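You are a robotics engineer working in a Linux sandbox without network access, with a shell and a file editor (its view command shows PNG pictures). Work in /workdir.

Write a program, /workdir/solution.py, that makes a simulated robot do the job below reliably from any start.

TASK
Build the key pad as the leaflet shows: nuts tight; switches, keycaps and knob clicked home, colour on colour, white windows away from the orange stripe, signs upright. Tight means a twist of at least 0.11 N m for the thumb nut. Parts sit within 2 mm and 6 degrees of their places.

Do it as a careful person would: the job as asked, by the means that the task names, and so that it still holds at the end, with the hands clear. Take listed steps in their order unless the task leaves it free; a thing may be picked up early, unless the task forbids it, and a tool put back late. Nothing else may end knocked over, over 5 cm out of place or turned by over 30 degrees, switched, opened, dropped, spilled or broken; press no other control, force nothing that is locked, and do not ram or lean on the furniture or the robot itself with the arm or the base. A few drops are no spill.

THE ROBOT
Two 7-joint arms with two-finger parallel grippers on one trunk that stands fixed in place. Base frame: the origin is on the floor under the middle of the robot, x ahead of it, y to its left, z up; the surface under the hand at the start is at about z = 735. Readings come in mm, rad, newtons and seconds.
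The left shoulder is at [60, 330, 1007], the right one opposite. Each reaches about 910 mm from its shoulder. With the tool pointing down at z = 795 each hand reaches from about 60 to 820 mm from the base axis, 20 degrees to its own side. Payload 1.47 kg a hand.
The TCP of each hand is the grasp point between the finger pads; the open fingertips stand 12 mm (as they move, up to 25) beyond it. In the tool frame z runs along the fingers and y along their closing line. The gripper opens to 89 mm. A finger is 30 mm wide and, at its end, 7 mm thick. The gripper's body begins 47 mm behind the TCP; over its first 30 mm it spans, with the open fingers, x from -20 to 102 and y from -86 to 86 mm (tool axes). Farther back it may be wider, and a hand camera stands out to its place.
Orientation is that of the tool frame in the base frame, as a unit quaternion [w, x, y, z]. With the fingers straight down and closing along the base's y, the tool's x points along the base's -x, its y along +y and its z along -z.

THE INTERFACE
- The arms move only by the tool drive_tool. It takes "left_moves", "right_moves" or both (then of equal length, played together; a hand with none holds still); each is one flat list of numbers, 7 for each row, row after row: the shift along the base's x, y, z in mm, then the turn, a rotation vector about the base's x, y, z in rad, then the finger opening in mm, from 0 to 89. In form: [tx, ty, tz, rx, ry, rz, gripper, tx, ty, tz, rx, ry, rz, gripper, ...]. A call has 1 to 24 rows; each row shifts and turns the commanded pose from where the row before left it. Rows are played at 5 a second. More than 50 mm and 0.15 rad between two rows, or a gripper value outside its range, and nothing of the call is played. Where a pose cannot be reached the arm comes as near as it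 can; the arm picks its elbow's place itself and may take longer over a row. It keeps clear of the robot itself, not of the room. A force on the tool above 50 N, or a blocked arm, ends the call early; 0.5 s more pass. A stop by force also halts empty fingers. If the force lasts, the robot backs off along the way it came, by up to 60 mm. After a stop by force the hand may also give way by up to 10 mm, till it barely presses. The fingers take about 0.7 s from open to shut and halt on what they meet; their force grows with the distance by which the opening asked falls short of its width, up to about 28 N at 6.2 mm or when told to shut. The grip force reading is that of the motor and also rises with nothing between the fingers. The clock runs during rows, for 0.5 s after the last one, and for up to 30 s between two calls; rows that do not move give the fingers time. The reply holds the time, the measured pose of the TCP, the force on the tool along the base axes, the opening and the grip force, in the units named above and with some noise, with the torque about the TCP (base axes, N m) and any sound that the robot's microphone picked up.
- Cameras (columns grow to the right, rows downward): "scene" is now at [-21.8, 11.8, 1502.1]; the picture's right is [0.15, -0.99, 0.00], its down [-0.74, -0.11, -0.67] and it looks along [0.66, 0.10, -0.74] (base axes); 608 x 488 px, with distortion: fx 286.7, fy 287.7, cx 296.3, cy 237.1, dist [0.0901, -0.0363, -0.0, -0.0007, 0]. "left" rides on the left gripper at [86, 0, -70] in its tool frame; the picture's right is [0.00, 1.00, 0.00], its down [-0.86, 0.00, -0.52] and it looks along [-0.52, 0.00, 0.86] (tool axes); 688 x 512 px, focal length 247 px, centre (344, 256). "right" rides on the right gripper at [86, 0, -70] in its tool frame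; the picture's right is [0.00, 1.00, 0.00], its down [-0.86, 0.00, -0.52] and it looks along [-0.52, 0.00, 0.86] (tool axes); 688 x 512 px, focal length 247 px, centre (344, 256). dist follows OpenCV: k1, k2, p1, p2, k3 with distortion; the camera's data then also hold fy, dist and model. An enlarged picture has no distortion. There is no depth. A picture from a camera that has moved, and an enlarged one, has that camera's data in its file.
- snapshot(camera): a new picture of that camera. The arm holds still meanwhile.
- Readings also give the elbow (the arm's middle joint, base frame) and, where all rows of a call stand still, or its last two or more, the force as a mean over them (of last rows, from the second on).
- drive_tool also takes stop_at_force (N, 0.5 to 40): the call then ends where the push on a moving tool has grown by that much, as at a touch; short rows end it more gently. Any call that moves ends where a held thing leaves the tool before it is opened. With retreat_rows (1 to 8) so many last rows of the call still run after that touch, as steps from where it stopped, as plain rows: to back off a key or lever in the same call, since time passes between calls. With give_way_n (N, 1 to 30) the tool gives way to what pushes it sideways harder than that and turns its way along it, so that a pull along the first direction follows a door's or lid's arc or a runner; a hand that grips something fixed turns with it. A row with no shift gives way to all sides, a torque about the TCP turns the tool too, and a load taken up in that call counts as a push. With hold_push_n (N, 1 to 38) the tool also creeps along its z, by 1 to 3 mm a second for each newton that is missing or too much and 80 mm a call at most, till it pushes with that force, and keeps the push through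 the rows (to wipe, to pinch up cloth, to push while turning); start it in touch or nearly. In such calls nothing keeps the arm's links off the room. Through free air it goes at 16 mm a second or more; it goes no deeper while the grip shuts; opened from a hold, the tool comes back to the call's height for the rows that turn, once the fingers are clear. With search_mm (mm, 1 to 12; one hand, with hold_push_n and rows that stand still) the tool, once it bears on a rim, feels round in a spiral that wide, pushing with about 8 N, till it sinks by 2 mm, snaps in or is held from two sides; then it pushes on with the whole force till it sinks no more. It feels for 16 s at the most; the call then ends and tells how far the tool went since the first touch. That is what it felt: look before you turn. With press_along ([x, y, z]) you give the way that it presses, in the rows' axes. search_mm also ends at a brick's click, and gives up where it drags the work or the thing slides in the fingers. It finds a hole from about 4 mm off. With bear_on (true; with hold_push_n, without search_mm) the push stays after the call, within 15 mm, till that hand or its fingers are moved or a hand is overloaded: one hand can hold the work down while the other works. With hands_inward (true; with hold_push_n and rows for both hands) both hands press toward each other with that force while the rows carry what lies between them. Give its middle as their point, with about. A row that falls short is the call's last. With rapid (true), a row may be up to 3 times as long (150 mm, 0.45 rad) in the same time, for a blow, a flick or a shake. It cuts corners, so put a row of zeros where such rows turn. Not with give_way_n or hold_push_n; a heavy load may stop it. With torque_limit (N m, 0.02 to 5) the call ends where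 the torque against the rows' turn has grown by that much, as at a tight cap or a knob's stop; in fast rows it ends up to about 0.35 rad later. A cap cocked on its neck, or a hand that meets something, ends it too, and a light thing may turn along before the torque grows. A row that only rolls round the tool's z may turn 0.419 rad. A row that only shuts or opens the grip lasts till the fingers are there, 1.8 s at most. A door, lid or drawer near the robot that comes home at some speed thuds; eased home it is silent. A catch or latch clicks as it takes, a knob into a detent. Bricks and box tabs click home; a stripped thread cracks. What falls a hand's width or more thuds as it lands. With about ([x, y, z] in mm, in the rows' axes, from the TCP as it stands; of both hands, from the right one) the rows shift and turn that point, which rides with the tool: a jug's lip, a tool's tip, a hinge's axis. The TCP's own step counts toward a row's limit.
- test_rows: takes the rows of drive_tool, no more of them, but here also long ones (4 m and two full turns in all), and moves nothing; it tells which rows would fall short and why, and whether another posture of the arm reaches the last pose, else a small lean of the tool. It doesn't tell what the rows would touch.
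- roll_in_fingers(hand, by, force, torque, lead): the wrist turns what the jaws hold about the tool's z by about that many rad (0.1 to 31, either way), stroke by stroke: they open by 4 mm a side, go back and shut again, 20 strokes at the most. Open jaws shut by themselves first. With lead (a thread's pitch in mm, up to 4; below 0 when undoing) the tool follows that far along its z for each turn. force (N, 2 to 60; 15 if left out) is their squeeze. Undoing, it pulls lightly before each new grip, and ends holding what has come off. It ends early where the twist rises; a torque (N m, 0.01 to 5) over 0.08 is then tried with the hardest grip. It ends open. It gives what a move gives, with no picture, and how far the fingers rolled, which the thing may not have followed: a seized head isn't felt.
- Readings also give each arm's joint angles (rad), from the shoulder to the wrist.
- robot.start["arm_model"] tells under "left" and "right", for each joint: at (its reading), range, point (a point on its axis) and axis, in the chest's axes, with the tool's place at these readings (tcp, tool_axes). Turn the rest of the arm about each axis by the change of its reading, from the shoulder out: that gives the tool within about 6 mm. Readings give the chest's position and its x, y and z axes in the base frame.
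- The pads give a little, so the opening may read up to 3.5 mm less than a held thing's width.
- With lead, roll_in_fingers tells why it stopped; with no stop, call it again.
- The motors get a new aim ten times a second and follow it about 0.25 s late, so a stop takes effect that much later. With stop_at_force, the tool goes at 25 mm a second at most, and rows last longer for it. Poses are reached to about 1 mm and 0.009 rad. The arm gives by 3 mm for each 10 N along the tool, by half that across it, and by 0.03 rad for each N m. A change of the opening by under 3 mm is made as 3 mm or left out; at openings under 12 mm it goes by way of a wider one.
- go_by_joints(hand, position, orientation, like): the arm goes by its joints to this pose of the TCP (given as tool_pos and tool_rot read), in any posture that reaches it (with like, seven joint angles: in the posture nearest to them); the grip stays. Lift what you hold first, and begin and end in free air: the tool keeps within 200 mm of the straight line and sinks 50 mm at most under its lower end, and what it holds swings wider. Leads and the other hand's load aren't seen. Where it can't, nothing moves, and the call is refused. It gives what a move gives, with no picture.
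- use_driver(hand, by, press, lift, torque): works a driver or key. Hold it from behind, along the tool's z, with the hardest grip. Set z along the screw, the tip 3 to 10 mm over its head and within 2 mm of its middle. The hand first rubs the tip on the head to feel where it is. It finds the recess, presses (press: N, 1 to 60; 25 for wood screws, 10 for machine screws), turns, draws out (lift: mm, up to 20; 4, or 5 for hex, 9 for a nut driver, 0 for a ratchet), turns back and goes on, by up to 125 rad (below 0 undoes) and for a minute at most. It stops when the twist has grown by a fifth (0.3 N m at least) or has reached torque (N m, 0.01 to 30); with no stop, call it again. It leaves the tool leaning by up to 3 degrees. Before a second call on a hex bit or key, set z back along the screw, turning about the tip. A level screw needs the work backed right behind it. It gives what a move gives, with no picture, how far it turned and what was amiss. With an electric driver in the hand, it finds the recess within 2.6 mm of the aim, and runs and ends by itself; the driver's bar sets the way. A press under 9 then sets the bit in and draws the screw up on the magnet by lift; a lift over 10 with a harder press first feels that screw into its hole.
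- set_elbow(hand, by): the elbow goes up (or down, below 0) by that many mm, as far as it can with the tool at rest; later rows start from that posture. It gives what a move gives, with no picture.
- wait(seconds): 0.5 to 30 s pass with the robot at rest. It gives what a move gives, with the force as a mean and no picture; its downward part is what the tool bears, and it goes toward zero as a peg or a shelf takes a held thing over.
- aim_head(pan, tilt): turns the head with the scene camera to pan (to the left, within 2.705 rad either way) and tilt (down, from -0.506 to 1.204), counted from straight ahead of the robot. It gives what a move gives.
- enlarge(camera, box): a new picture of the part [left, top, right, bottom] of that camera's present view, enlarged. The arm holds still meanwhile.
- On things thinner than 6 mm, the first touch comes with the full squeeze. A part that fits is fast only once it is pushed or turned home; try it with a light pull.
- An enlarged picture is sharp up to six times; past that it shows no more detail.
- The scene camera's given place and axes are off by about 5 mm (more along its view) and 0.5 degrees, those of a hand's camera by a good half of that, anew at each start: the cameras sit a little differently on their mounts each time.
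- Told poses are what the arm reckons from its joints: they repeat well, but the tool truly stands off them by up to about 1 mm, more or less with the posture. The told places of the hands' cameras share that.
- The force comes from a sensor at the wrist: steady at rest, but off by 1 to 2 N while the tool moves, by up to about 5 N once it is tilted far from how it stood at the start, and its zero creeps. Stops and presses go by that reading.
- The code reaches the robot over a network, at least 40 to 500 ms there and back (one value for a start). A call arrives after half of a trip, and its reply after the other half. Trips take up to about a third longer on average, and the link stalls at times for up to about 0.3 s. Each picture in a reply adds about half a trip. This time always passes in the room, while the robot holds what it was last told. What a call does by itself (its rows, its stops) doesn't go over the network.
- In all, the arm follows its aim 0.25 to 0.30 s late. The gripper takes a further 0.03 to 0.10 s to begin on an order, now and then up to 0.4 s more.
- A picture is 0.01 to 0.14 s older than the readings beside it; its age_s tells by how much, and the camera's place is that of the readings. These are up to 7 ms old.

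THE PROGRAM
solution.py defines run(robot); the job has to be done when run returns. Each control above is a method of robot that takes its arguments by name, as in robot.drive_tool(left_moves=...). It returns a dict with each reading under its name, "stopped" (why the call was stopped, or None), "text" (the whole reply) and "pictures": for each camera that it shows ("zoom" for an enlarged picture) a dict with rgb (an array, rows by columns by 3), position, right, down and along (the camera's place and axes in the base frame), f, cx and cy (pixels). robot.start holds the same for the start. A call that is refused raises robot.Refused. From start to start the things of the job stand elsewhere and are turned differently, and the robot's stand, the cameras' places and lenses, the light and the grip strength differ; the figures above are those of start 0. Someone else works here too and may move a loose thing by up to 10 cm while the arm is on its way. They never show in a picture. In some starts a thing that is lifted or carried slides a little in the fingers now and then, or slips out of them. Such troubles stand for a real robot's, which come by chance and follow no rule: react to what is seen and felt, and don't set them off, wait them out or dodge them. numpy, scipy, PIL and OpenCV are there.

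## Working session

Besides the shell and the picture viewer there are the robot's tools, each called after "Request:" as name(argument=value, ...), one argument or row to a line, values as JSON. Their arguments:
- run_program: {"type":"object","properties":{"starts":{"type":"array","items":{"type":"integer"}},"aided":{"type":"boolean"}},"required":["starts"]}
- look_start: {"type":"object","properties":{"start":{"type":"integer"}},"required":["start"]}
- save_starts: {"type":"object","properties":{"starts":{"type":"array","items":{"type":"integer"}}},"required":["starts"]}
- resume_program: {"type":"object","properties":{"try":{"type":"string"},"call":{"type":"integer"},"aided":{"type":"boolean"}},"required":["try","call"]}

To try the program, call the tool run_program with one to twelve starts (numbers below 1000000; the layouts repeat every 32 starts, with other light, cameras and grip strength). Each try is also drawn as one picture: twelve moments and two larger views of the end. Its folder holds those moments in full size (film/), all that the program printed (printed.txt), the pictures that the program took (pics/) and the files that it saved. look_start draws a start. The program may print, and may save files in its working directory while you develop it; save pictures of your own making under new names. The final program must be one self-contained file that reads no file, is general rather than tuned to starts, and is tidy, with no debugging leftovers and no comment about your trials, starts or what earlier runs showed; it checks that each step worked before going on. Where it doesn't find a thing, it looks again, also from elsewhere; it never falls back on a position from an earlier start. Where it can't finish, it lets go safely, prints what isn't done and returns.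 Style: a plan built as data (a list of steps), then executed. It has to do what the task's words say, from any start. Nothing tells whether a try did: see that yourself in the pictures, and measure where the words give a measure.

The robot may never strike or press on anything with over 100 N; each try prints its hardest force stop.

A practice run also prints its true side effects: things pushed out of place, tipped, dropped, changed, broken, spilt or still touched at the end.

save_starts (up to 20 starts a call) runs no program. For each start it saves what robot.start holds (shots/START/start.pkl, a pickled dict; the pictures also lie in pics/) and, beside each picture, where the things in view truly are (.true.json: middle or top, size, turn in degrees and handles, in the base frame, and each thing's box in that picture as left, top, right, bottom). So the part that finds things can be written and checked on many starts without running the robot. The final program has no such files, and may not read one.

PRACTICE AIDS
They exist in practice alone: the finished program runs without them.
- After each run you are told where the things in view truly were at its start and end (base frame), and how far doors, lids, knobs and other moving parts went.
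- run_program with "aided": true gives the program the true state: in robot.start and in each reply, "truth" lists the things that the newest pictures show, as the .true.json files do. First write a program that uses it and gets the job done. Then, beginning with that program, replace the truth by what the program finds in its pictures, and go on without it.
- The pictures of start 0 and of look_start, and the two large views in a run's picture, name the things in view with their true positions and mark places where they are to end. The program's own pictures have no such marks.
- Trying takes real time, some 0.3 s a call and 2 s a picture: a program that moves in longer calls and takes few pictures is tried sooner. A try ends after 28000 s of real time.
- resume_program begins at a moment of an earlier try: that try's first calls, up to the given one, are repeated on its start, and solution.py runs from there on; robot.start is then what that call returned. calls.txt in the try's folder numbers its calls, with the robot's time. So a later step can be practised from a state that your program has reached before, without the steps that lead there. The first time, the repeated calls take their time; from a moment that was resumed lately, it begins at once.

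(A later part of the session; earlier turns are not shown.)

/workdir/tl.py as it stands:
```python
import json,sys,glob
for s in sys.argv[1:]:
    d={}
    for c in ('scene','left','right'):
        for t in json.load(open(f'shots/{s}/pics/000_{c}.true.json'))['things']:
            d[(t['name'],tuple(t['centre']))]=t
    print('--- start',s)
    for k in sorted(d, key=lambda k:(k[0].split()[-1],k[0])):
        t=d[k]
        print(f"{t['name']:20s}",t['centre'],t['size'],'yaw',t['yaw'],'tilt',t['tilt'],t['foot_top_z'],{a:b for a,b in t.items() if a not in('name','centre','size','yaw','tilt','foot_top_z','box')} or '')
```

View /tmp/a.png

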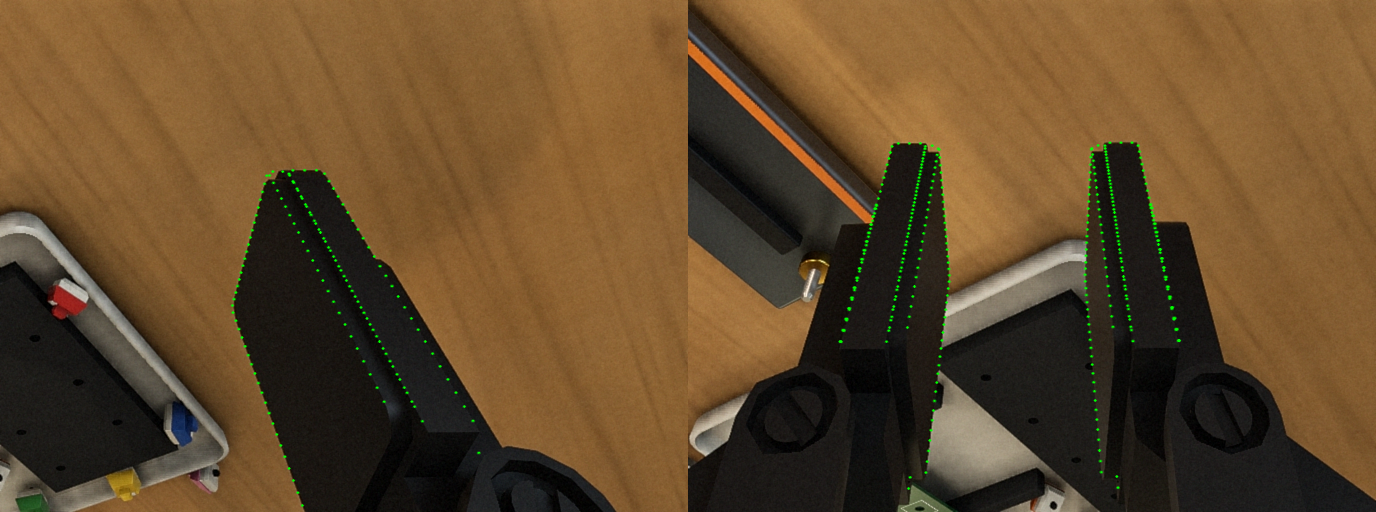

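```bash
cd /workdir; ls; ls src dev runs
```

```text
dev
pics
runs
shots
solution.py
src
start0
tl.py
dev:
ba.py
ex1.py
ex2.py
ex3.py
ex4.py
ex5.py
ex6.py
exlib.py
fitdims.py
kin.py
mont.py

runs:
002_start1
003_start0
004_start0
005_start0
006_start0
007_start0
008_start0
009_start1
009_start2
009_start4
009_start5
010_start10
010_start13
010_start14
010_start15
010_start6

src:
a_geom.py
b_shape.py
```

```bash
cd /workdir; cat src/a_geom.py src/b_shape.py; cat dev/exlib.py; cat dev/kin.py
```

```text
"""Builds the key pad: board, plate, two nuts, seven switches, seven keycaps and the knob.

Parts are found by fitting edge models to the hand cameras' pictures. The job is a list of steps;
each step brings one part to its place and checks it there. Lengths are in mm, poses are 4 x 4.
"""
from dataclasses import dataclass, field

import cv2
import numpy as np
from scipy.spatial.transform import Rotation

# ---------------------------------------------------------------- geometry

UP = np.array([0.0, 0.0, 1.0])
DOWN = np.diag([-1.0, 1.0, -1.0])


def unit(v):
    v = np.asarray(v, float)
    return v / np.maximum(np.linalg.norm(v, axis=-1, keepdims=True), 1e-12)


def norm(v):
    return float(np.linalg.norm(v))


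def rot(vector):
    return Rotation.from_rotvec(vector).as_matrix()


def rotvec(matrix):
    return Rotation.from_matrix(matrix).as_rotvec()


def turn(axis, degrees):
    return rot(unit(axis) * np.radians(degrees))


def rot_z(degrees):
    return turn(UP, degrees)


def frame(position=(0, 0, 0), axes=None):
    pose = np.eye(4)
    pose[:3, 3] = position
    if axes is not None:
        pose[:3, :3] = axes
    return pose


def inverse(pose):
    return frame(-pose[:3, :3].T @ pose[:3, 3], pose[:3, :3].T)


def apply(pose, points):
    return np.asarray(points, float) @ pose[:3, :3].T + pose[:3, 3]


def shifted(pose, by):
    return frame(pose[:3, 3] + by, pose[:3, :3])


def angle(a, b):
    return float(np.degrees(np.arccos(np.clip(unit(a) @ unit(b), -1, 1))))


def heading(v):
    return float(np.degrees(np.arctan2(v[1], v[0])))


def level(degrees):
    return np.array([np.cos(np.radians(degrees)), np.sin(np.radians(degrees)), 0.0])


def wrap(degrees, period=360.0):
    return (degrees + period / 2) % period - period / 2


def swing(a, b):
    """The rotation vector of the shortest turn that takes direction a to direction b."""
    return unit(np.cross(a, b)) * np.radians(angle(a, b))


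def tilt_of(pose):
    return angle(pose[:3, 2], UP)


def yaw_of(pose):
    return heading(rot(swing(pose[:3, 2], UP)) @ pose[:3, 0])


def levelled(pose):
    return frame(pose[:3, 3], rot_z(yaw_of(pose)))


def rectangle(x, y, width, depth):
    return np.array([[1, -1], [1, 1], [-1, 1], [-1, -1]]) * [width / 2, depth / 2] + [x, y]


def circle(x, y, diameter, sides=24):
    a = np.arange(sides) * 2 * np.pi / sides
    return np.c_[x + diameter / 2 * np.cos(a), y + diameter / 2 * np.sin(a)]


def raised(outline, z):
    return np.c_[outline, np.full(len(outline), float(z))]


# ---------------------------------------------------------------- edge models

class Shape:
    """Convex solids and flat marks, kept as points along their edges."""

    def __init__(self, spacing):
        self.spacing = spacing
        self.samples = []   # point, tangent, the two faces' normals, smooth, weight
        self.solids = []    # (corners, planes, paint)
        self.marks = []     # (corners, paint)

    def edge(self, a, b, left, right, smooth=False, weight=1.0):
        count = max(1, round(norm(b - a) / self.spacing))
        for s in (np.arange(count) + 0.5) / count:
            self.samples.append(np.r_[a + s * (b - a), unit(b - a), left, right, smooth, weight])

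    def solid(self, rings, paint, weight=1.0, foot=True):
        """A convex solid through outlines at rising heights: rings of (outline, z)."""
        rings = [raised(outline, z) for outline, z in rings]
        sides = len(rings[0])
        walls = [unit(np.cross(np.roll(low, -1, 0) - low, high - low)) for low, high in zip(rings, rings[1:])]
        faces = [np.tile(-UP, (sides, 1))] + walls + [np.tile(UP, (sides, 1))]
        for k, ring in enumerate(rings):
            for i in range(sides if weight else 0):
                if k or foot:
                    self.edge(ring[i], ring[(i + 1) % sides], faces[k][i], faces[k + 1][i], False, weight)
                if k < len(walls):
                    self.edge(ring[i], rings[k + 1][i], walls[k][i], walls[k][i - 1], sides > 8, weight)
        planes = [np.c_[wall, np.sum(wall * ring, 1)] for wall, ring in zip(walls, rings)]
        planes += [[np.r_[-UP, -rings[0][0, 2]]], [np.r_[UP, rings[-1][0, 2]]]]
        self.solids.append((np.vstack(rings), np.vstack(planes), paint))
        return self

    def block(self, rings, paint, at=(0, 0), **more):
        return self.solid([(rectangle(*at, size, size), z) for size, z in rings], paint, **more)

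    def barrel(self, rings, paint, at=(0, 0), sides=24, **more):
        return self.solid([(circle(*at, size, sides), z) for size, z in rings], paint, **more)

    def mark(self, outline, z, paint, weight=1.0):
        corners = raised(outline, z)
        for a, b in zip(corners, np.roll(corners, -1, 0)):
            self.edge(a, b, UP, UP, False, weight)
        self.marks.append((corners, paint))
        return self

    def done(self):
        s = np.array(self.samples).reshape(-1, 14)
        self.points, self.tangents, self.left, self.right = s[:, 0:3], s[:, 3:6], s[:, 6:9], s[:, 9:12]
        self.smooth, self.weights = s[:, 12] > 0, s[:, 13]
        self.corners = np.vstack([corners for corners, _, _ in self.solids])
        self.middle = (self.corners.min(0) + self.corners.max(0)) / 2
        self.radius = np.linalg.norm(self.corners - self.middle, axis=1).max()
        return self

    def hides(self, points, eye, margin=-0.05):
        """Which of the points a solid hides from the eye (both in the shape's frame)."""
        hidden = np.zeros(len(points), bool)
        for _, planes, _ in self.solids:
            room = planes[:, 3] + margin - points @ planes[:, :3].T
            rate = (eye - points) @ planes[:, :3].T
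            rate[np.abs(rate) < 1e-9] = 1e-9
            enter = np.where(rate < 0, room / rate, 0).max(1)
            leave = np.where(rate > 0, room / rate, 1).min(1)
            hidden |= np.maximum(enter, 0) < np.minimum(leave, 1)
        return hidden

    def seen_edges(self, eye):
        sight = unit(eye - self.points)
        a, b = np.sum(sight * self.left, 1), np.sum(sight * self.right, 1)
        facing = np.where(self.smooth, (a > 0) != (b > 0), np.maximum(a, b) > 0.02)
        index = np.flatnonzero(facing & (np.abs(np.sum(sight * self.tangents, 1)) < 0.94))
        return index[~self.hides(self.points[index], eye)]


import numpy as np, cv2, time, pickle
from scipy.spatial.transform import Rotation as Rot
def q2R(q): return Rot.from_quat([q[1],q[2],q[3],q[0]]).as_matrix()
def R2q(R):
    x,y,z,w=Rot.from_matrix(R).as_quat(); return [w,x,y,z]
DOWN=np.diag([-1.,1,-1])
def Rz(a): return Rot.from_rotvec([0,0,np.radians(a)]).as_matrix()
def Ry(a): return Rot.from_rotvec([0,np.radians(a),0]).as_matrix()
def Rx(a): return Rot.from_rotvec([np.radians(a),0,0]).as_matrix()
class B:
    def __init__(s,robot):
        s.r=robot; s.last=robot.start
        s.p={h:np.array(robot.start[h+'_tool_pos'],float) for h in('left','right')}
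        s.R={h:q2R(robot.start[h+'_tool_rot']) for h in('left','right')}
        s.g={h:min(89,robot.start[h+'_gripper_width']) for h in('left','right')}
    def upd(s,o):
        s.last=o; return o
    def sync(s,h):
        s.p[h]=np.array(s.last[h+'_tool_pos'],float); s.R[h]=q2R(s.last[h+'_tool_rot'])
    def go(s,h,p=None,R=None,g=None,step=45,rs=0.14,hold=0,**kw):
        p=s.p[h] if p is None else np.array(p,float); R=s.R[h] if R is None else R
        g=s.g[h] if g is None else g
        d=p-s.p[h]; rv=Rot.from_matrix(R@s.R[h].T).as_rotvec()
        n=int(max(1,np.ceil(np.linalg.norm(d)/step),np.ceil(np.linalg.norm(rv)/rs)))
        rows=[list(d/n)+list(rv/n)+[g]]*n+[[0]*6+[g]]*hold
        s.g[h]=g
        while rows:
            o=s.upd(s.r.drive_tool(**{h+'_moves':[float(x) for r in rows[:24] for x in r]},**kw)); rows=rows[24:]
            if o['stopped']:
                print('STOPPED',o['stopped']); s.sync(h); return o
        s.p[h]=p; s.R[h]=R
        return o
def proj(c,P):
    d=np.array(P,float)-c['position']; z=d@c['along']
    return np.stack([c['cx']+c['f']*(d@c['right'])/z, c['cy']+c['f']*(d@c['down'])/z],-1)
def handcam(b,h):
    R=q2R(b.last[h+'_tool_rot']); p=np.array(b.last[h+'_tool_pos'])
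    return dict(position=p+R@[86,0,-70],right=R@[0,1,0],down=R@[-.8565,0,-.5162],along=R@[-.5162,0,.8565],f=247.4,cx=344,cy=256)
def zoom(b,h,P,k,name=None):
    u,v=proj(handcam(b,h),P); w,hh=344/k,256/k
    u=np.clip(u,w,688-w); v=np.clip(v,hh,512-hh)
    o=b.r.enlarge(camera=h,box=[float(u-w),float(v-hh),float(u+w),float(v+hh)])
    z=o['pictures']['zoom']
    if name: cv2.imwrite(name+'.png',z['rgb'][...,::-1]); pickle.dump(z,open(name+'.pkl','wb'))
    return z
SH={'left':np.array([60,330,1007.]),'right':np.array([60,-330,1007.])}
def pose(yaw,tilt=0,taz=0):
    """yaw about z from DOWN, then tool z leaned by tilt toward azimuth taz"""
    return Rot.from_rotvec(np.radians(tilt)*np.array([np.sin(np.radians(taz)),-np.cos(np.radians(taz)),0])).as_matrix()@Rz(yaw)@DOWN
def split(h,p,R):
    z=R[:,2]; ax=np.cross([0,0,-1],z); s=np.linalg.norm(ax); t=ax/max(s,1e-9)*np.arctan2(s,-z[2])
    Y=Rot.from_rotvec(-t).as_matrix()@R@DOWN; yaw=np.degrees(np.arctan2(Y[1,0],Y[0,0]))
    az=np.degrees(np.arctan2(p[1]-SH[h][1],p[0]-SH[h][0]))
    return t,yaw,az
def goto(b,h,p=None,R=None,g=None,step=45,rs=0.14,fix=0,**kw):
    b.sync(h); p0,R0=b.p[h],b.R[h]
    p=p0 if p is None else np.array(p,float); R=R0 if R is None else R
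    g=b.g[h] if g is None else g; b.g[h]=g
    t0,y0,a0=split(h,p0,R0); t1,y1,a1=split(h,p,R); sg=1 if h=='left' else -1
    c=a0+sg*(180+np.degrees(b.last[h+'_joint angles'][6])); y0+=360*round((c-y0)/360)
    c=a1+sg*180; y1+=360*round((c-y1)/360)
    n=int(max(1,np.ceil(np.linalg.norm(p-p0)/step),np.ceil((np.radians(abs(y1-y0))+np.linalg.norm(t1-t0))/rs)))
    rows=[]; Rp=R0
    for i in range(1,n+1):
        Rn=Rot.from_rotvec(t0+(t1-t0)*i/n).as_matrix()@Rz(y0+(y1-y0)*i/n)@DOWN
        rows.append(list((p-p0)/n)+list(Rot.from_matrix(Rn@Rp.T).as_rotvec())+[g]); Rp=Rn
    while rows:
        o=b.upd(b.r.drive_tool(**{h+'_moves':[float(x) for r in rows[:24] for x in r]},**kw)); rows=rows[24:]
        if o['stopped']: print('STOPPED',o['stopped']); break
    b.sync(h)
    if fix and not o['stopped']: return goto(b,h,p,R,g,fix=fix-1)
    return o
def rel(b,h,d=(0,0,0),rv=(0,0,0),g=None,n=1,hold=0,**kw):
    g=b.g[h] if g is None else g; b.g[h]=g
    rows=[[x/n for x in list(d)+list(rv)]+[g]]*n+[[0]*6+[g]]*hold
    o=b.upd(b.r.drive_tool(**{h+'_moves':[float(x) for r in rows for x in r]},**kw)); b.sync(h); return o
def st(b,h,tag=''):
    o=b.last; print(tag,'p',o[h+'_tool_pos'],'F',o[h+'_wrist_force'],'T',o[h+'_ft_torque'],'w',o[h+'_gripper_width'],'gf',o[h+'_grasp_force'],'stop',o['stopped'],{k:v for k,v in o.items() if not k.startswith(('left','right','chest','head')) and k not in('text','stopped','truth','pictures')})
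def shot(b,h,P,k,name):
    if k==1: o=b.r.snapshot(camera=h); z=o['pictures'][h]
    else: z=zoom(b,h,P,k)
    z=dict(z); z['tool']=(b.last[h+'_tool_pos'],b.last[h+'_tool_rot'],b.last[h+'_gripper_width']); z['hand']=h
    cv2.imwrite(name+'.png',z['rgb'][...,::-1]); pickle.dump({k:v for k,v in z.items() if k!='rgb'},open(name+'.pkl','wb')); return z
def view(b,h,P,yaw,tilt,dist,off=20,**kw):
    """camera sees P at dist, off degrees above its axis; tilt leans the tool in its own xz plane (+ = camera up)"""
    R=pose(yaw,tilt,yaw+180)
    a=np.radians(31.1-off); ray=R@np.array([-np.sin(a),0,np.cos(a)])
    return goto(b,h,np.array(P)-ray*dist-R@[86,0,-70],R,**kw)
import numpy as np, pickle
from scipy.spatial.transform import Rotation as Rot
class Kin:
    def __init__(s,m,chest):
        s.q0=np.array(m['at']); s.pt=np.array(m['point'])+chest; s.ax=np.array(m['axis']); s.ax/=np.linalg.norm(s.ax,axis=1)[:,None]
        s.tcp=np.array(m['tcp'])+chest; s.R0=np.array(m['tool_axes']).T; s.rng=np.array(m['range'])
    def fk(s,q):
        R=np.eye(3); t=np.zeros(3); P=[];A=[]
        for i in range(7):
            p=R@s.pt[i]+t; a=R@s.ax[i]; P.append(p);A.append(a)
            Ri=Rot.from_rotvec(a*(q[i]-s.q0[i])).as_matrix(); R=Ri@R; t=Ri@(t-p)+p
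        return R@s.tcp+t,R@s.R0,np.array(P),np.array(A)
    def ik(s,p,R,q,n=100):
        q=np.array(q,float)
        for _ in range(n):
            pp,RR,P,A=s.fk(q); e=np.r_[p-pp,300*Rot.from_matrix(R@RR.T).as_rotvec()]
            if np.linalg.norm(e)<.05: break
            J=np.vstack([np.cross(A,pp-P).T,300*A.T]); d=J.T@np.linalg.solve(J@J.T+100*np.eye(6),e)
            q=np.clip(q+d/max(1,abs(d).max()/.2),s.rng[:,0],s.rng[:,1])
        return q,np.linalg.norm(e)
if __name__=='__main__':
    st=pickle.load(open('shots/0/start.pkl','rb'))
    from exlib import *
    np.set_printoptions(precision=2,suppress=True)
    for h,tg in(('left',[640,139,770]),('right',[620,-70,770])):
        k=Kin(st['arm_model'][h],np.array(st['chest position']))
        qs=np.linspace(-.05,3.1,300); d=[np.linalg.norm(k.fk(np.r_[k.q0[:3],x,k.q0[4:]])[2][4]-k.pt[0]) for x in qs]; print('max',max(d),qs[np.argmax(d)])
        for sg in(1,-1):
            q=k.q0
            for yaw in range(0,361,45):
                q,e=k.ik(np.array(tg),Rz(sg*yaw)@DOWN,q); print(h,sg*yaw,q,round(e,1))
```

View /workdir/start0/pics/000_scene.png

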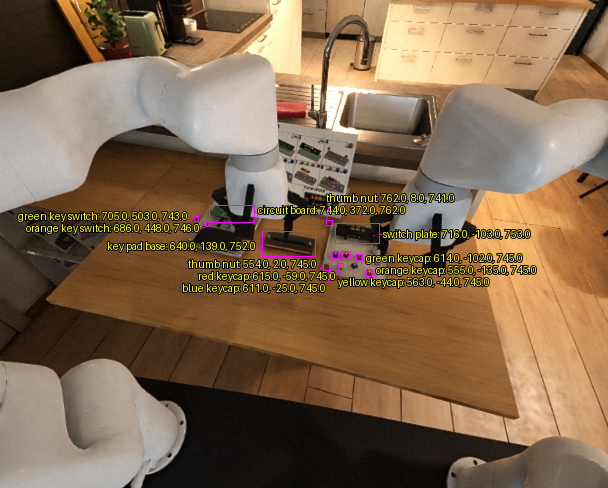

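```bash
cd /workdir; python3 tl.py 0; cat dev/ex6.py; cat dev/fitdims.py; ls runs/009_start1 runs/007_start0
```

```text
--- start 0
key pad base         [640.0, 139.0, 752.0] [176.0, 72.0, 34.0] yaw -95.0 tilt 0 [735.0, 769.0] 
circuit board        [744.0, 372.0, 762.0] [168.0, 56.0, 22.0] yaw -97.0 tilt 0 [751.0, 772.0] 
blue keycap          [611.0, -25.0, 745.0] [18.0, 18.0, 12.0] yaw -95.0 tilt 0 [739.0, 751.0] 
green keycap         [614.0, -102.0, 745.0] [18.0, 18.0, 12.0] yaw 87.0 tilt 0 [739.0, 751.0] 
orange keycap        [555.0, -135.0, 745.0] [18.0, 18.0, 12.0] yaw -95.0 tilt 0 [739.0, 751.0] 
red keycap           [615.0, -59.0, 745.0] [18.0, 18.0, 12.0] yaw -22.0 tilt 0 [739.0, 751.0] 
yellow keycap        [563.0, -44.0, 745.0] [18.0, 18.0, 12.0] yaw -95.0 tilt 0 [739.0, 751.0] 
thumb nut            [762.0, 8.0, 741.0] [19.0, 19.0, 12.0] yaw -156.0 tilt 0 [735.0, 747.0] 
thumb nut            [554.0, 2.0, 745.0] [19.0, 19.0, 12.0] yaw 5.0 tilt 0 [739.0, 751.0] 
switch plate         [716.0, -103.0, 753.0] [168.0, 56.0, 5.0] yaw -95.0 tilt 0 [751.0, 756.0] 
blue key switch      [681.0, 372.0, 748.0] [16.0, 16.0, 18.0] yaw 89.0 tilt 0 [739.0, 757.0] 
green key switch     [705.0, 503.0, 743.0] [16.0, 16.0, 18.0] yaw 145.0 tilt 73 [733.0, 753.0] 
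orange key switch    [686.0, 448.0, 746.0] [16.0, 16.0, 18.0] yaw 70.0 tilt 110 [736.0, 757.0] 
purple key switch    [639.0, 324.0, 754.0] [16.0, 16.0, 18.0] yaw -97.0 tilt 0 [745.0, 763.0] 
red key switch       [797.0, 413.0, 748.0] [16.0, 16.0, 18.0] yaw -55.0 tilt 32 [735.0, 762.0] 
yellow key switch    [787.0, 320.0, 749.0] [16.0, 16.0, 18.0] yaw 115.0 tilt 41 [735.0, 762.0] 
def run(robot):
    b=B(robot); T={t['name']+str(t['centre'][0]):t for t in robot.start['truth']}; import json
    def go(h,p,R,g=None): goto(b,h,p,R,g); rel(b,h,hold=0)
    for h,y,yaw in(('left',200,60),('right',-200,-60)):
        n=h[0].upper(); go(h,[450,y,900],pose(yaw),89)
        shot(b,h,0,1,f'G{n}89')
        for s in(-1,1): shot(b,h,b.p[h]+b.R[h]@[8,s*50,0],3,f'G{n}89_{s}')
        go(h,None,None,24); rel(b,h,hold=2); shot(b,h,b.p[h]+b.R[h]@[8,0,5],3,f'G{n}24')
    go('right',[400,-330,1000],pose(-90),89)
    def station(h,i,P,yaw,tilt,dist,tiles):
        view(b,h,P,yaw,tilt,dist,off=16,g=89); rel(b,h); n=f'{h[0].upper()}{i:02d}'; shot(b,h,P,1,n+'a')
        for k,d in enumerate(tiles): shot(b,h,np.array(P)+[*d,0],2.2,n+f't{k}')
    Q=[(-110,0),(110,0)]
    station('left',0,[660,130,740],130,20,350,Q); station('left',1,[660,430,740],130,20,350,Q)
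    station('left',2,[660,430,740],235,20,350,Q); station('left',3,[660,130,740],215,20,350,Q)
    t=[t for t in T.values() if 'key switch' in t['name']]; c=np.mean([x['centre'] for x in t],0)
    for i,(yaw,tilt,dy) in enumerate(((270,25,-50),(90,25,50))):
        view(b,'left',[min(c[0],680),c[1],745],yaw,tilt,230,off=15); rel(b,'left'); shot(b,'left',0,1,f'L{i+4:02d}a')
        for x in t: shot(b,'left',x['centre'],6,f'L{i+4:02d}sw_'+x['name'].split()[0])
    go('left',[400,400,1000],pose(90))
    station('right',0,[660,-70,740],-130,20,350,Q); station('right',1,[660,-70,740],-215,20,350,Q)
    t=[t for t in T.values() if 'keycap' in t['name'] or 'nut' in t['name']]; c=np.mean([x['centre'] for x in t],0)
    for i,(yaw,tilt) in enumerate(((-250,15),(-70,15))):
        view(b,'right',c,yaw,tilt,220,off=15); rel(b,'right'); shot(b,'right',0,1,f'R{i+2:02d}a')
        for k,x in enumerate(t[i::2]): shot(b,'right',x['centre'],6,f'R{i+2:02d}cap_'+x['name'].split()[0]+str(k))
    json.dump(list(T.values()),open('truth.json','w'))
import sys; sys.path.insert(0,'/workdir/dev')
exec(open('/workdir/src/a_geom.py').read()); exec(open('/workdir/src/b_shape.py').read())
from ba import load; import pickle,glob,os
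from scipy.optimize import least_squares
np.set_printoptions(precision=2,suppress=True,linewidth=170)
def views(d,pat):
    out=[]
    for f in sorted(glob.glob(f'{d}/{pat}.png')):
        c=load(f[:-4]); n=os.path.basename(f); c['name']=n[:-4]
        c['p'],c['R']=pickle.load(open(f'{d}/ba{n[0]}.pk','rb'))[n[:3]]
        c['img']=cv2.GaussianBlur(np.sqrt(c['rgb'].astype(np.float32)+4)*16,(0,0),0.8); out.append(c)
    return out
def pr(c,X):
    Y=(X-c['p'])@c['R']; return Y[:,:2]/Y[:,2:]*c['f']+[c['cx']-.5,c['cy']-.5]
def measure(sh,T,c,r,shift):
    idx=sh.seen_edges(apply(inverse(T),c['p'])); X=apply(T,sh.points[idx]); k=c['f']/norm(X.mean(0)-c['p'])
    u=pr(c,X); t=unit(pr(c,X+.01*sh.tangents[idx]@T[:3,:3].T)-u); u=u+shift*k; n=t[:,::-1]*[1,-1]
    R=max(2,int(r*k)); s=np.arange(-R-2,R+3)
    g=u[:,None,None]+n[:,None,None]*s[None,:,None,None]+t[:,None,None]*np.array([-1.5,0,1.5])[None,None,:,None]
    g=g.reshape(len(u),-1,2).astype(np.float32); v=cv2.remap(c['img'],g[...,0],g[...,1],cv2.INTER_LINEAR,borderMode=cv2.BORDER_REPLICATE).reshape(len(u),len(s),3,3).mean(2)
    m=np.linalg.norm(v[:,2:]-v[:,:-2],axis=2); pk=(m[:,1:-1]>=m[:,:-2])&(m[:,1:-1]>m[:,2:])&(m[:,1:-1]>4)
    sc=np.where(pk,np.sqrt(m[:,1:-1])*np.exp(-(s[2:-2]/R)**2),0); j=sc.argmax(1); a=np.arange(len(u)); ok=sc[a,j]>0
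    m0,m1,m2=m[a,j],m[a,j+1],m[a,j+2]; off=s[j+2]+.5*(m0-m2)/np.minimum(m0-2*m1+m2,-1e-6)
    ok&=(u>5).all(1)&(u<[683,507]).all(1)
    return idx[ok],(u+n*off[:,None])[ok],n[ok],k,np.minimum(m1[ok]/15,1)
def fitdims(build,par,objs,radii=(2,1.5,1,.7,.5,.4),fixed=(),out='/tmp/a.png',show=None,flat=False,crop=None,cols=4):
    names=[k for k in par if k not in fixed]; par={k:v+(.00137*(i+1) if k in names else 0) for i,(k,v) in enumerate(par.items())}; Ts=[o[0] for o in objs]; V=[(i,c) for i,o in enumerate(objs) for c in o[1]]; S=np.zeros((len(V),2))
    for it,r in enumerate(radii):
        sh=build(**par); M=[measure(sh,Ts[i],c,r,S[v]) for v,(i,c) in enumerate(V)]; n=len(names); cache={}
        def un(x):
            p=dict(par); p.update({k:par[k]+x[j] for j,k in enumerate(names)}); e=x[n:n+6*len(Ts)].reshape(-1,6)
            return p,[frame(T[:3,3]+d[:3],rot(d[3:]/20)@T[:3,:3]) for T,d in zip(Ts,e)],x[n+6*len(Ts):].reshape(-1,2)
        J=[(lambda s:(s.points-sh.points)/1e-5)(build(**{**par,k:par[k]+1e-5})) for k in names]
        def f(x):
            p,T,s=un(x); pts=sh.points+sum(J[j]*x[j] for j in range(n)); res=[]
            for v,(i,c) in enumerate(V):
                idx,u,nn,k,w=M[v]; e=np.sum((pr(c,apply(T[i],pts[idx]))+s[v]*k-u)*nn,1)/k; sc=r/4
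                res.append(np.sign(e)*np.sqrt(np.log1p((e/sc)**2))*sc*np.sqrt(w)/.1)
            return np.r_[np.concatenate(res),s.ravel()/.08,x[:n]*(1 if it else 30),[] if not flat else np.concatenate([t[:2,2] for t in T])*1e4]
        x=least_squares(f,np.r_[np.zeros(n+6*len(Ts)),S.ravel()],method='lm',max_nfev=3000).x; par,Ts,S=un(x)
    print({k:round(float(v),2) for k,v in par.items()})
    for T in Ts: print(T[:3,3],'tilt',round(tilt_of(T),1),'yaw',round(yaw_of(T),2))
    sh=build(**par); ims=[]
    for v in (show or range(len(V))):
        i,c=V[v]; idx=sh.seen_edges(apply(inverse(Ts[i]),c['p'])); u=pr(c,apply(Ts[i],sh.points[idx]))+S[v]*M[v][3]
        im=c['rgb'][...,::-1].copy(); z=1
        if crop:
            m=np.clip((u.min(0)+u.max(0))/2,crop,[688-crop,512-crop]).astype(int); z=180/crop; im=cv2.resize(im[m[1]-crop:m[1]+crop,m[0]-crop:m[0]+crop],(360,360),interpolation=cv2.INTER_CUBIC); u=(u-(m-crop)+.5)*z-.5
        for q in u: cv2.circle(im,tuple((q*16).astype(int)),12,(0,255,0),-1,cv2.LINE_AA,4)
        ims.append(im)
    ims+=[ims[0]*0]*(-len(ims)%cols); cv2.imwrite(out,np.vstack([np.hstack(ims[k:k+cols]) for k in range(0,len(ims),cols)]))
    return par,Ts
def ortho(c,T,x0,x1,y0,y1,z,k):
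    X,Y=np.meshgrid(np.arange(x0,x1,1/k),np.arange(y1,y0,-1/k)); u=pr(c,apply(T,np.c_[X.ravel(),Y.ravel(),np.full(X.size,z)])).reshape(*X.shape,2).astype(np.float32)
    return cv2.remap(c['rgb'][...,::-1].copy(),u[...,0],u[...,1],cv2.INTER_CUBIC)
from exlib import q2R
def toolviews(d,pat,mount=True):
    out=[]
    for f in sorted(glob.glob(f'{d}/{pat}.png')):
        c=load(f[:-4]); x=np.load(f'{d}/mount{c["hand"][0].upper()}.npy')*mount
        R=np.array([[0,1,0],[-.856,0,-.517],[-.517,0,.856]]).T; c['p']=np.array([85.9,0,-70.1])+R@x[:3]; c['R']=R@rot(x[3:]/1000)
        c['img']=cv2.GaussianBlur(np.sqrt(c['rgb'].astype(np.float32)+4)*16,(0,0),0.8); out.append(c)
    return out
def grid(im,x0,y1,k,step=10):
    im=im.copy()
    for x in range(int(np.ceil(x0/step))*step,int(x0+im.shape[1]/k),step):
        u=int((x-x0)*k); im[::3,u]=(255,255,0); cv2.putText(im,str(x),(u+1,10),0,.35,(0,255,255))
    for y in range(int(y1//step)*step,int(y1-im.shape[0]/k),-step):
        v=min(int((y1-y)*k),im.shape[0]-1); im[v,::3]=(255,255,0); cv2.putText(im,str(y),(1,v-1),0,.35,(0,255,255))
    return im
runs/007_start0:
F0.pkl
F0.png
F20.pkl
F20.png
F40.pkl
F40.png
F60.pkl
F60.png
F89.pkl
F89.png
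L00a.pkl
L00a.png
L00b.pkl
L00b.png
L00c.pkl
L00c.png
L01a.pkl
L01a.png
L01b.pkl
L01b.png
L01c.pkl
L01c.png
L02a.pkl
L02a.png
L02b.pkl
L02b.png
L02c.pkl
L02c.png
L03a.pkl
L03a.png
L03b.pkl
L03b.png
L03c.pkl
L03c.png
L04a.pkl
L04a.png
L04b.pkl
L04b.png
L04c.pkl
L04c.png
L05a.pkl
L05a.png
L05b.pkl
L05b.png
L05c.pkl
L05c.png
L06a.pkl
L06a.png
L06b.pkl
L06b.png
L06c.pkl
L06c.png
L07a.pkl
L07a.png
L07b.pkl
L07b.png
L07c.pkl
L07c.png
L08a.pkl
L08a.png
L08b.pkl
L08b.png
L08c.pkl
L08c.png
L09a.pkl
L09a.png
L09b.pkl
L09b.png
L09c.pkl
L09c.png
L10a.pkl
L10a.png
L10b.pkl
L10b.png
L10c.pkl
L10c.png
L11a.pkl
L11a.png
L11b.pkl
L11b.png
L11blue.pkl
L11blue.png
L11orange.pkl
L11orange.png
L11purple.pkl
L11purple.png
L11shaft.pkl
L11shaft.png
L12a.pkl
L12a.png
L12b.pkl
L12b.png
L12blue.pkl
L12blue.png
L12orange.pkl
L12orange.png
L12purple.pkl
L12purple.png
L12shaft.pkl
L12shaft.png
L13a.pkl
L13a.png
L13b.pkl
L13b.png
L13blue.pkl
L13blue.png
L13orange.pkl
L13orange.png
L13purple.pkl
L13purple.png
L13shaft.pkl
L13shaft.png
L14a.pkl
L14a.png
L14b.pkl
L14b.png
L14blue.pkl
L14blue.png
L14orange.pkl
L14orange.png
L14purple.pkl
L14purple.png
L14shaft.pkl
L14shaft.png
L15a.pkl
L15a.png
L15b.pkl
L15b.png
L15blue.pkl
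L15blue.png
L15orange.pkl
L15orange.png
L15purple.pkl
L15purple.png
L15shaft.pkl
L15shaft.png
R00a.pkl
R00a.png
R00b.pkl
R00b.png
R00green.pkl
R00green.png
R00knob.pkl
R00knob.png
R00nut.pkl
R00nut.png
R01a.pkl
R01a.png
R01b.pkl
R01b.png
R01green.pkl
R01green.png
R01knob.pkl
R01knob.png
R01nut.pkl
R01nut.png
R02a.pkl
R02a.png
R02b.pkl
R02b.png
R02green.pkl
R02green.png
R02knob.pkl
R02knob.png
R02nut.pkl
R02nut.png
R03a.pkl
R03a.png
R03b.pkl
R03b.png
R03green.pkl
R03green.png
R03knob.pkl
R03knob.png
R03nut.pkl
R03nut.png
R04a.pkl
R04a.png
R04b.pkl
R04b.png
R04green.pkl
R04green.png
R04knob.pkl
R04knob.png
R04nut.pkl
R04nut.png
R05a.pkl
R05a.png
R05b.pkl
R05b.png
R05green.pkl
R05green.png
R05knob.pkl
R05knob.png
R05nut.pkl
R05nut.png
baL.pk
baR.pk
calls.txt
film
film.png
pics
printed.txt
solution.py

runs/009_start1:
GL24.pkl
GL24.png
GL89.pkl
GL89.png
GL89_-1.pkl
GL89_-1.png
GL89_1.pkl
GL89_1.png
GR24.pkl
GR24.png
GR89.pkl
GR89.png
GR89_-1.pkl
GR89_-1.png
GR89_1.pkl
GR89_1.png
L00a.pkl
L00a.png
L00t0.pkl
L00t0.png
L00t1.pkl
L00t1.png
L01a.pkl
L01a.png
L01t0.pkl
L01t0.png
L01t1.pkl
L01t1.png
L02a.pkl
L02a.png
L02t0.pkl
L02t0.png
L02t1.pkl
L02t1.png
L03a.pkl
L03a.png
L03t0.pkl
L03t0.png
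L03t1.pkl
L03t1.png
L04a.pkl
L04a.png
L04sw_blue.pkl
L04sw_blue.png
L04sw_green.pkl
L04sw_green.png
L04sw_orange.pkl
L04sw_orange.png
L04sw_purple.pkl
L04sw_purple.png
L04sw_red.pkl
L04sw_red.png
L04sw_yellow.pkl
L04sw_yellow.png
L05a.pkl
L05a.png
L05sw_blue.pkl
L05sw_blue.png
L05sw_green.pkl
L05sw_green.png
L05sw_orange.pkl
L05sw_orange.png
L05sw_purple.pkl
L05sw_purple.png
L05sw_red.pkl
L05sw_red.png
L05sw_yellow.pkl
L05sw_yellow.png
R00a.pkl
R00a.png
R00t0.pkl
R00t0.png
R00t1.pkl
R00t1.png
R01a.pkl
R01a.png
R01t0.pkl
R01t0.png
R01t1.pkl
R01t1.png
R02a.pkl
R02a.png
R02cap_blue3.pkl
R02cap_blue3.png
R02cap_red1.pkl
R02cap_red1.png
R02cap_thumb0.pkl
R02cap_thumb0.png
R02cap_yellow2.pkl
R02cap_yellow2.png
R03a.pkl
R03a.png
R03cap_green2.pkl
R03cap_green2.png
R03cap_orange1.pkl
R03cap_orange1.png
R03cap_thumb0.pkl
R03cap_thumb0.png
baL.pk
baR.pk
calls.txt
film
film.png
mountL.npy
mountR.npy
pics
printed.txt
solution.py
truth.json
```

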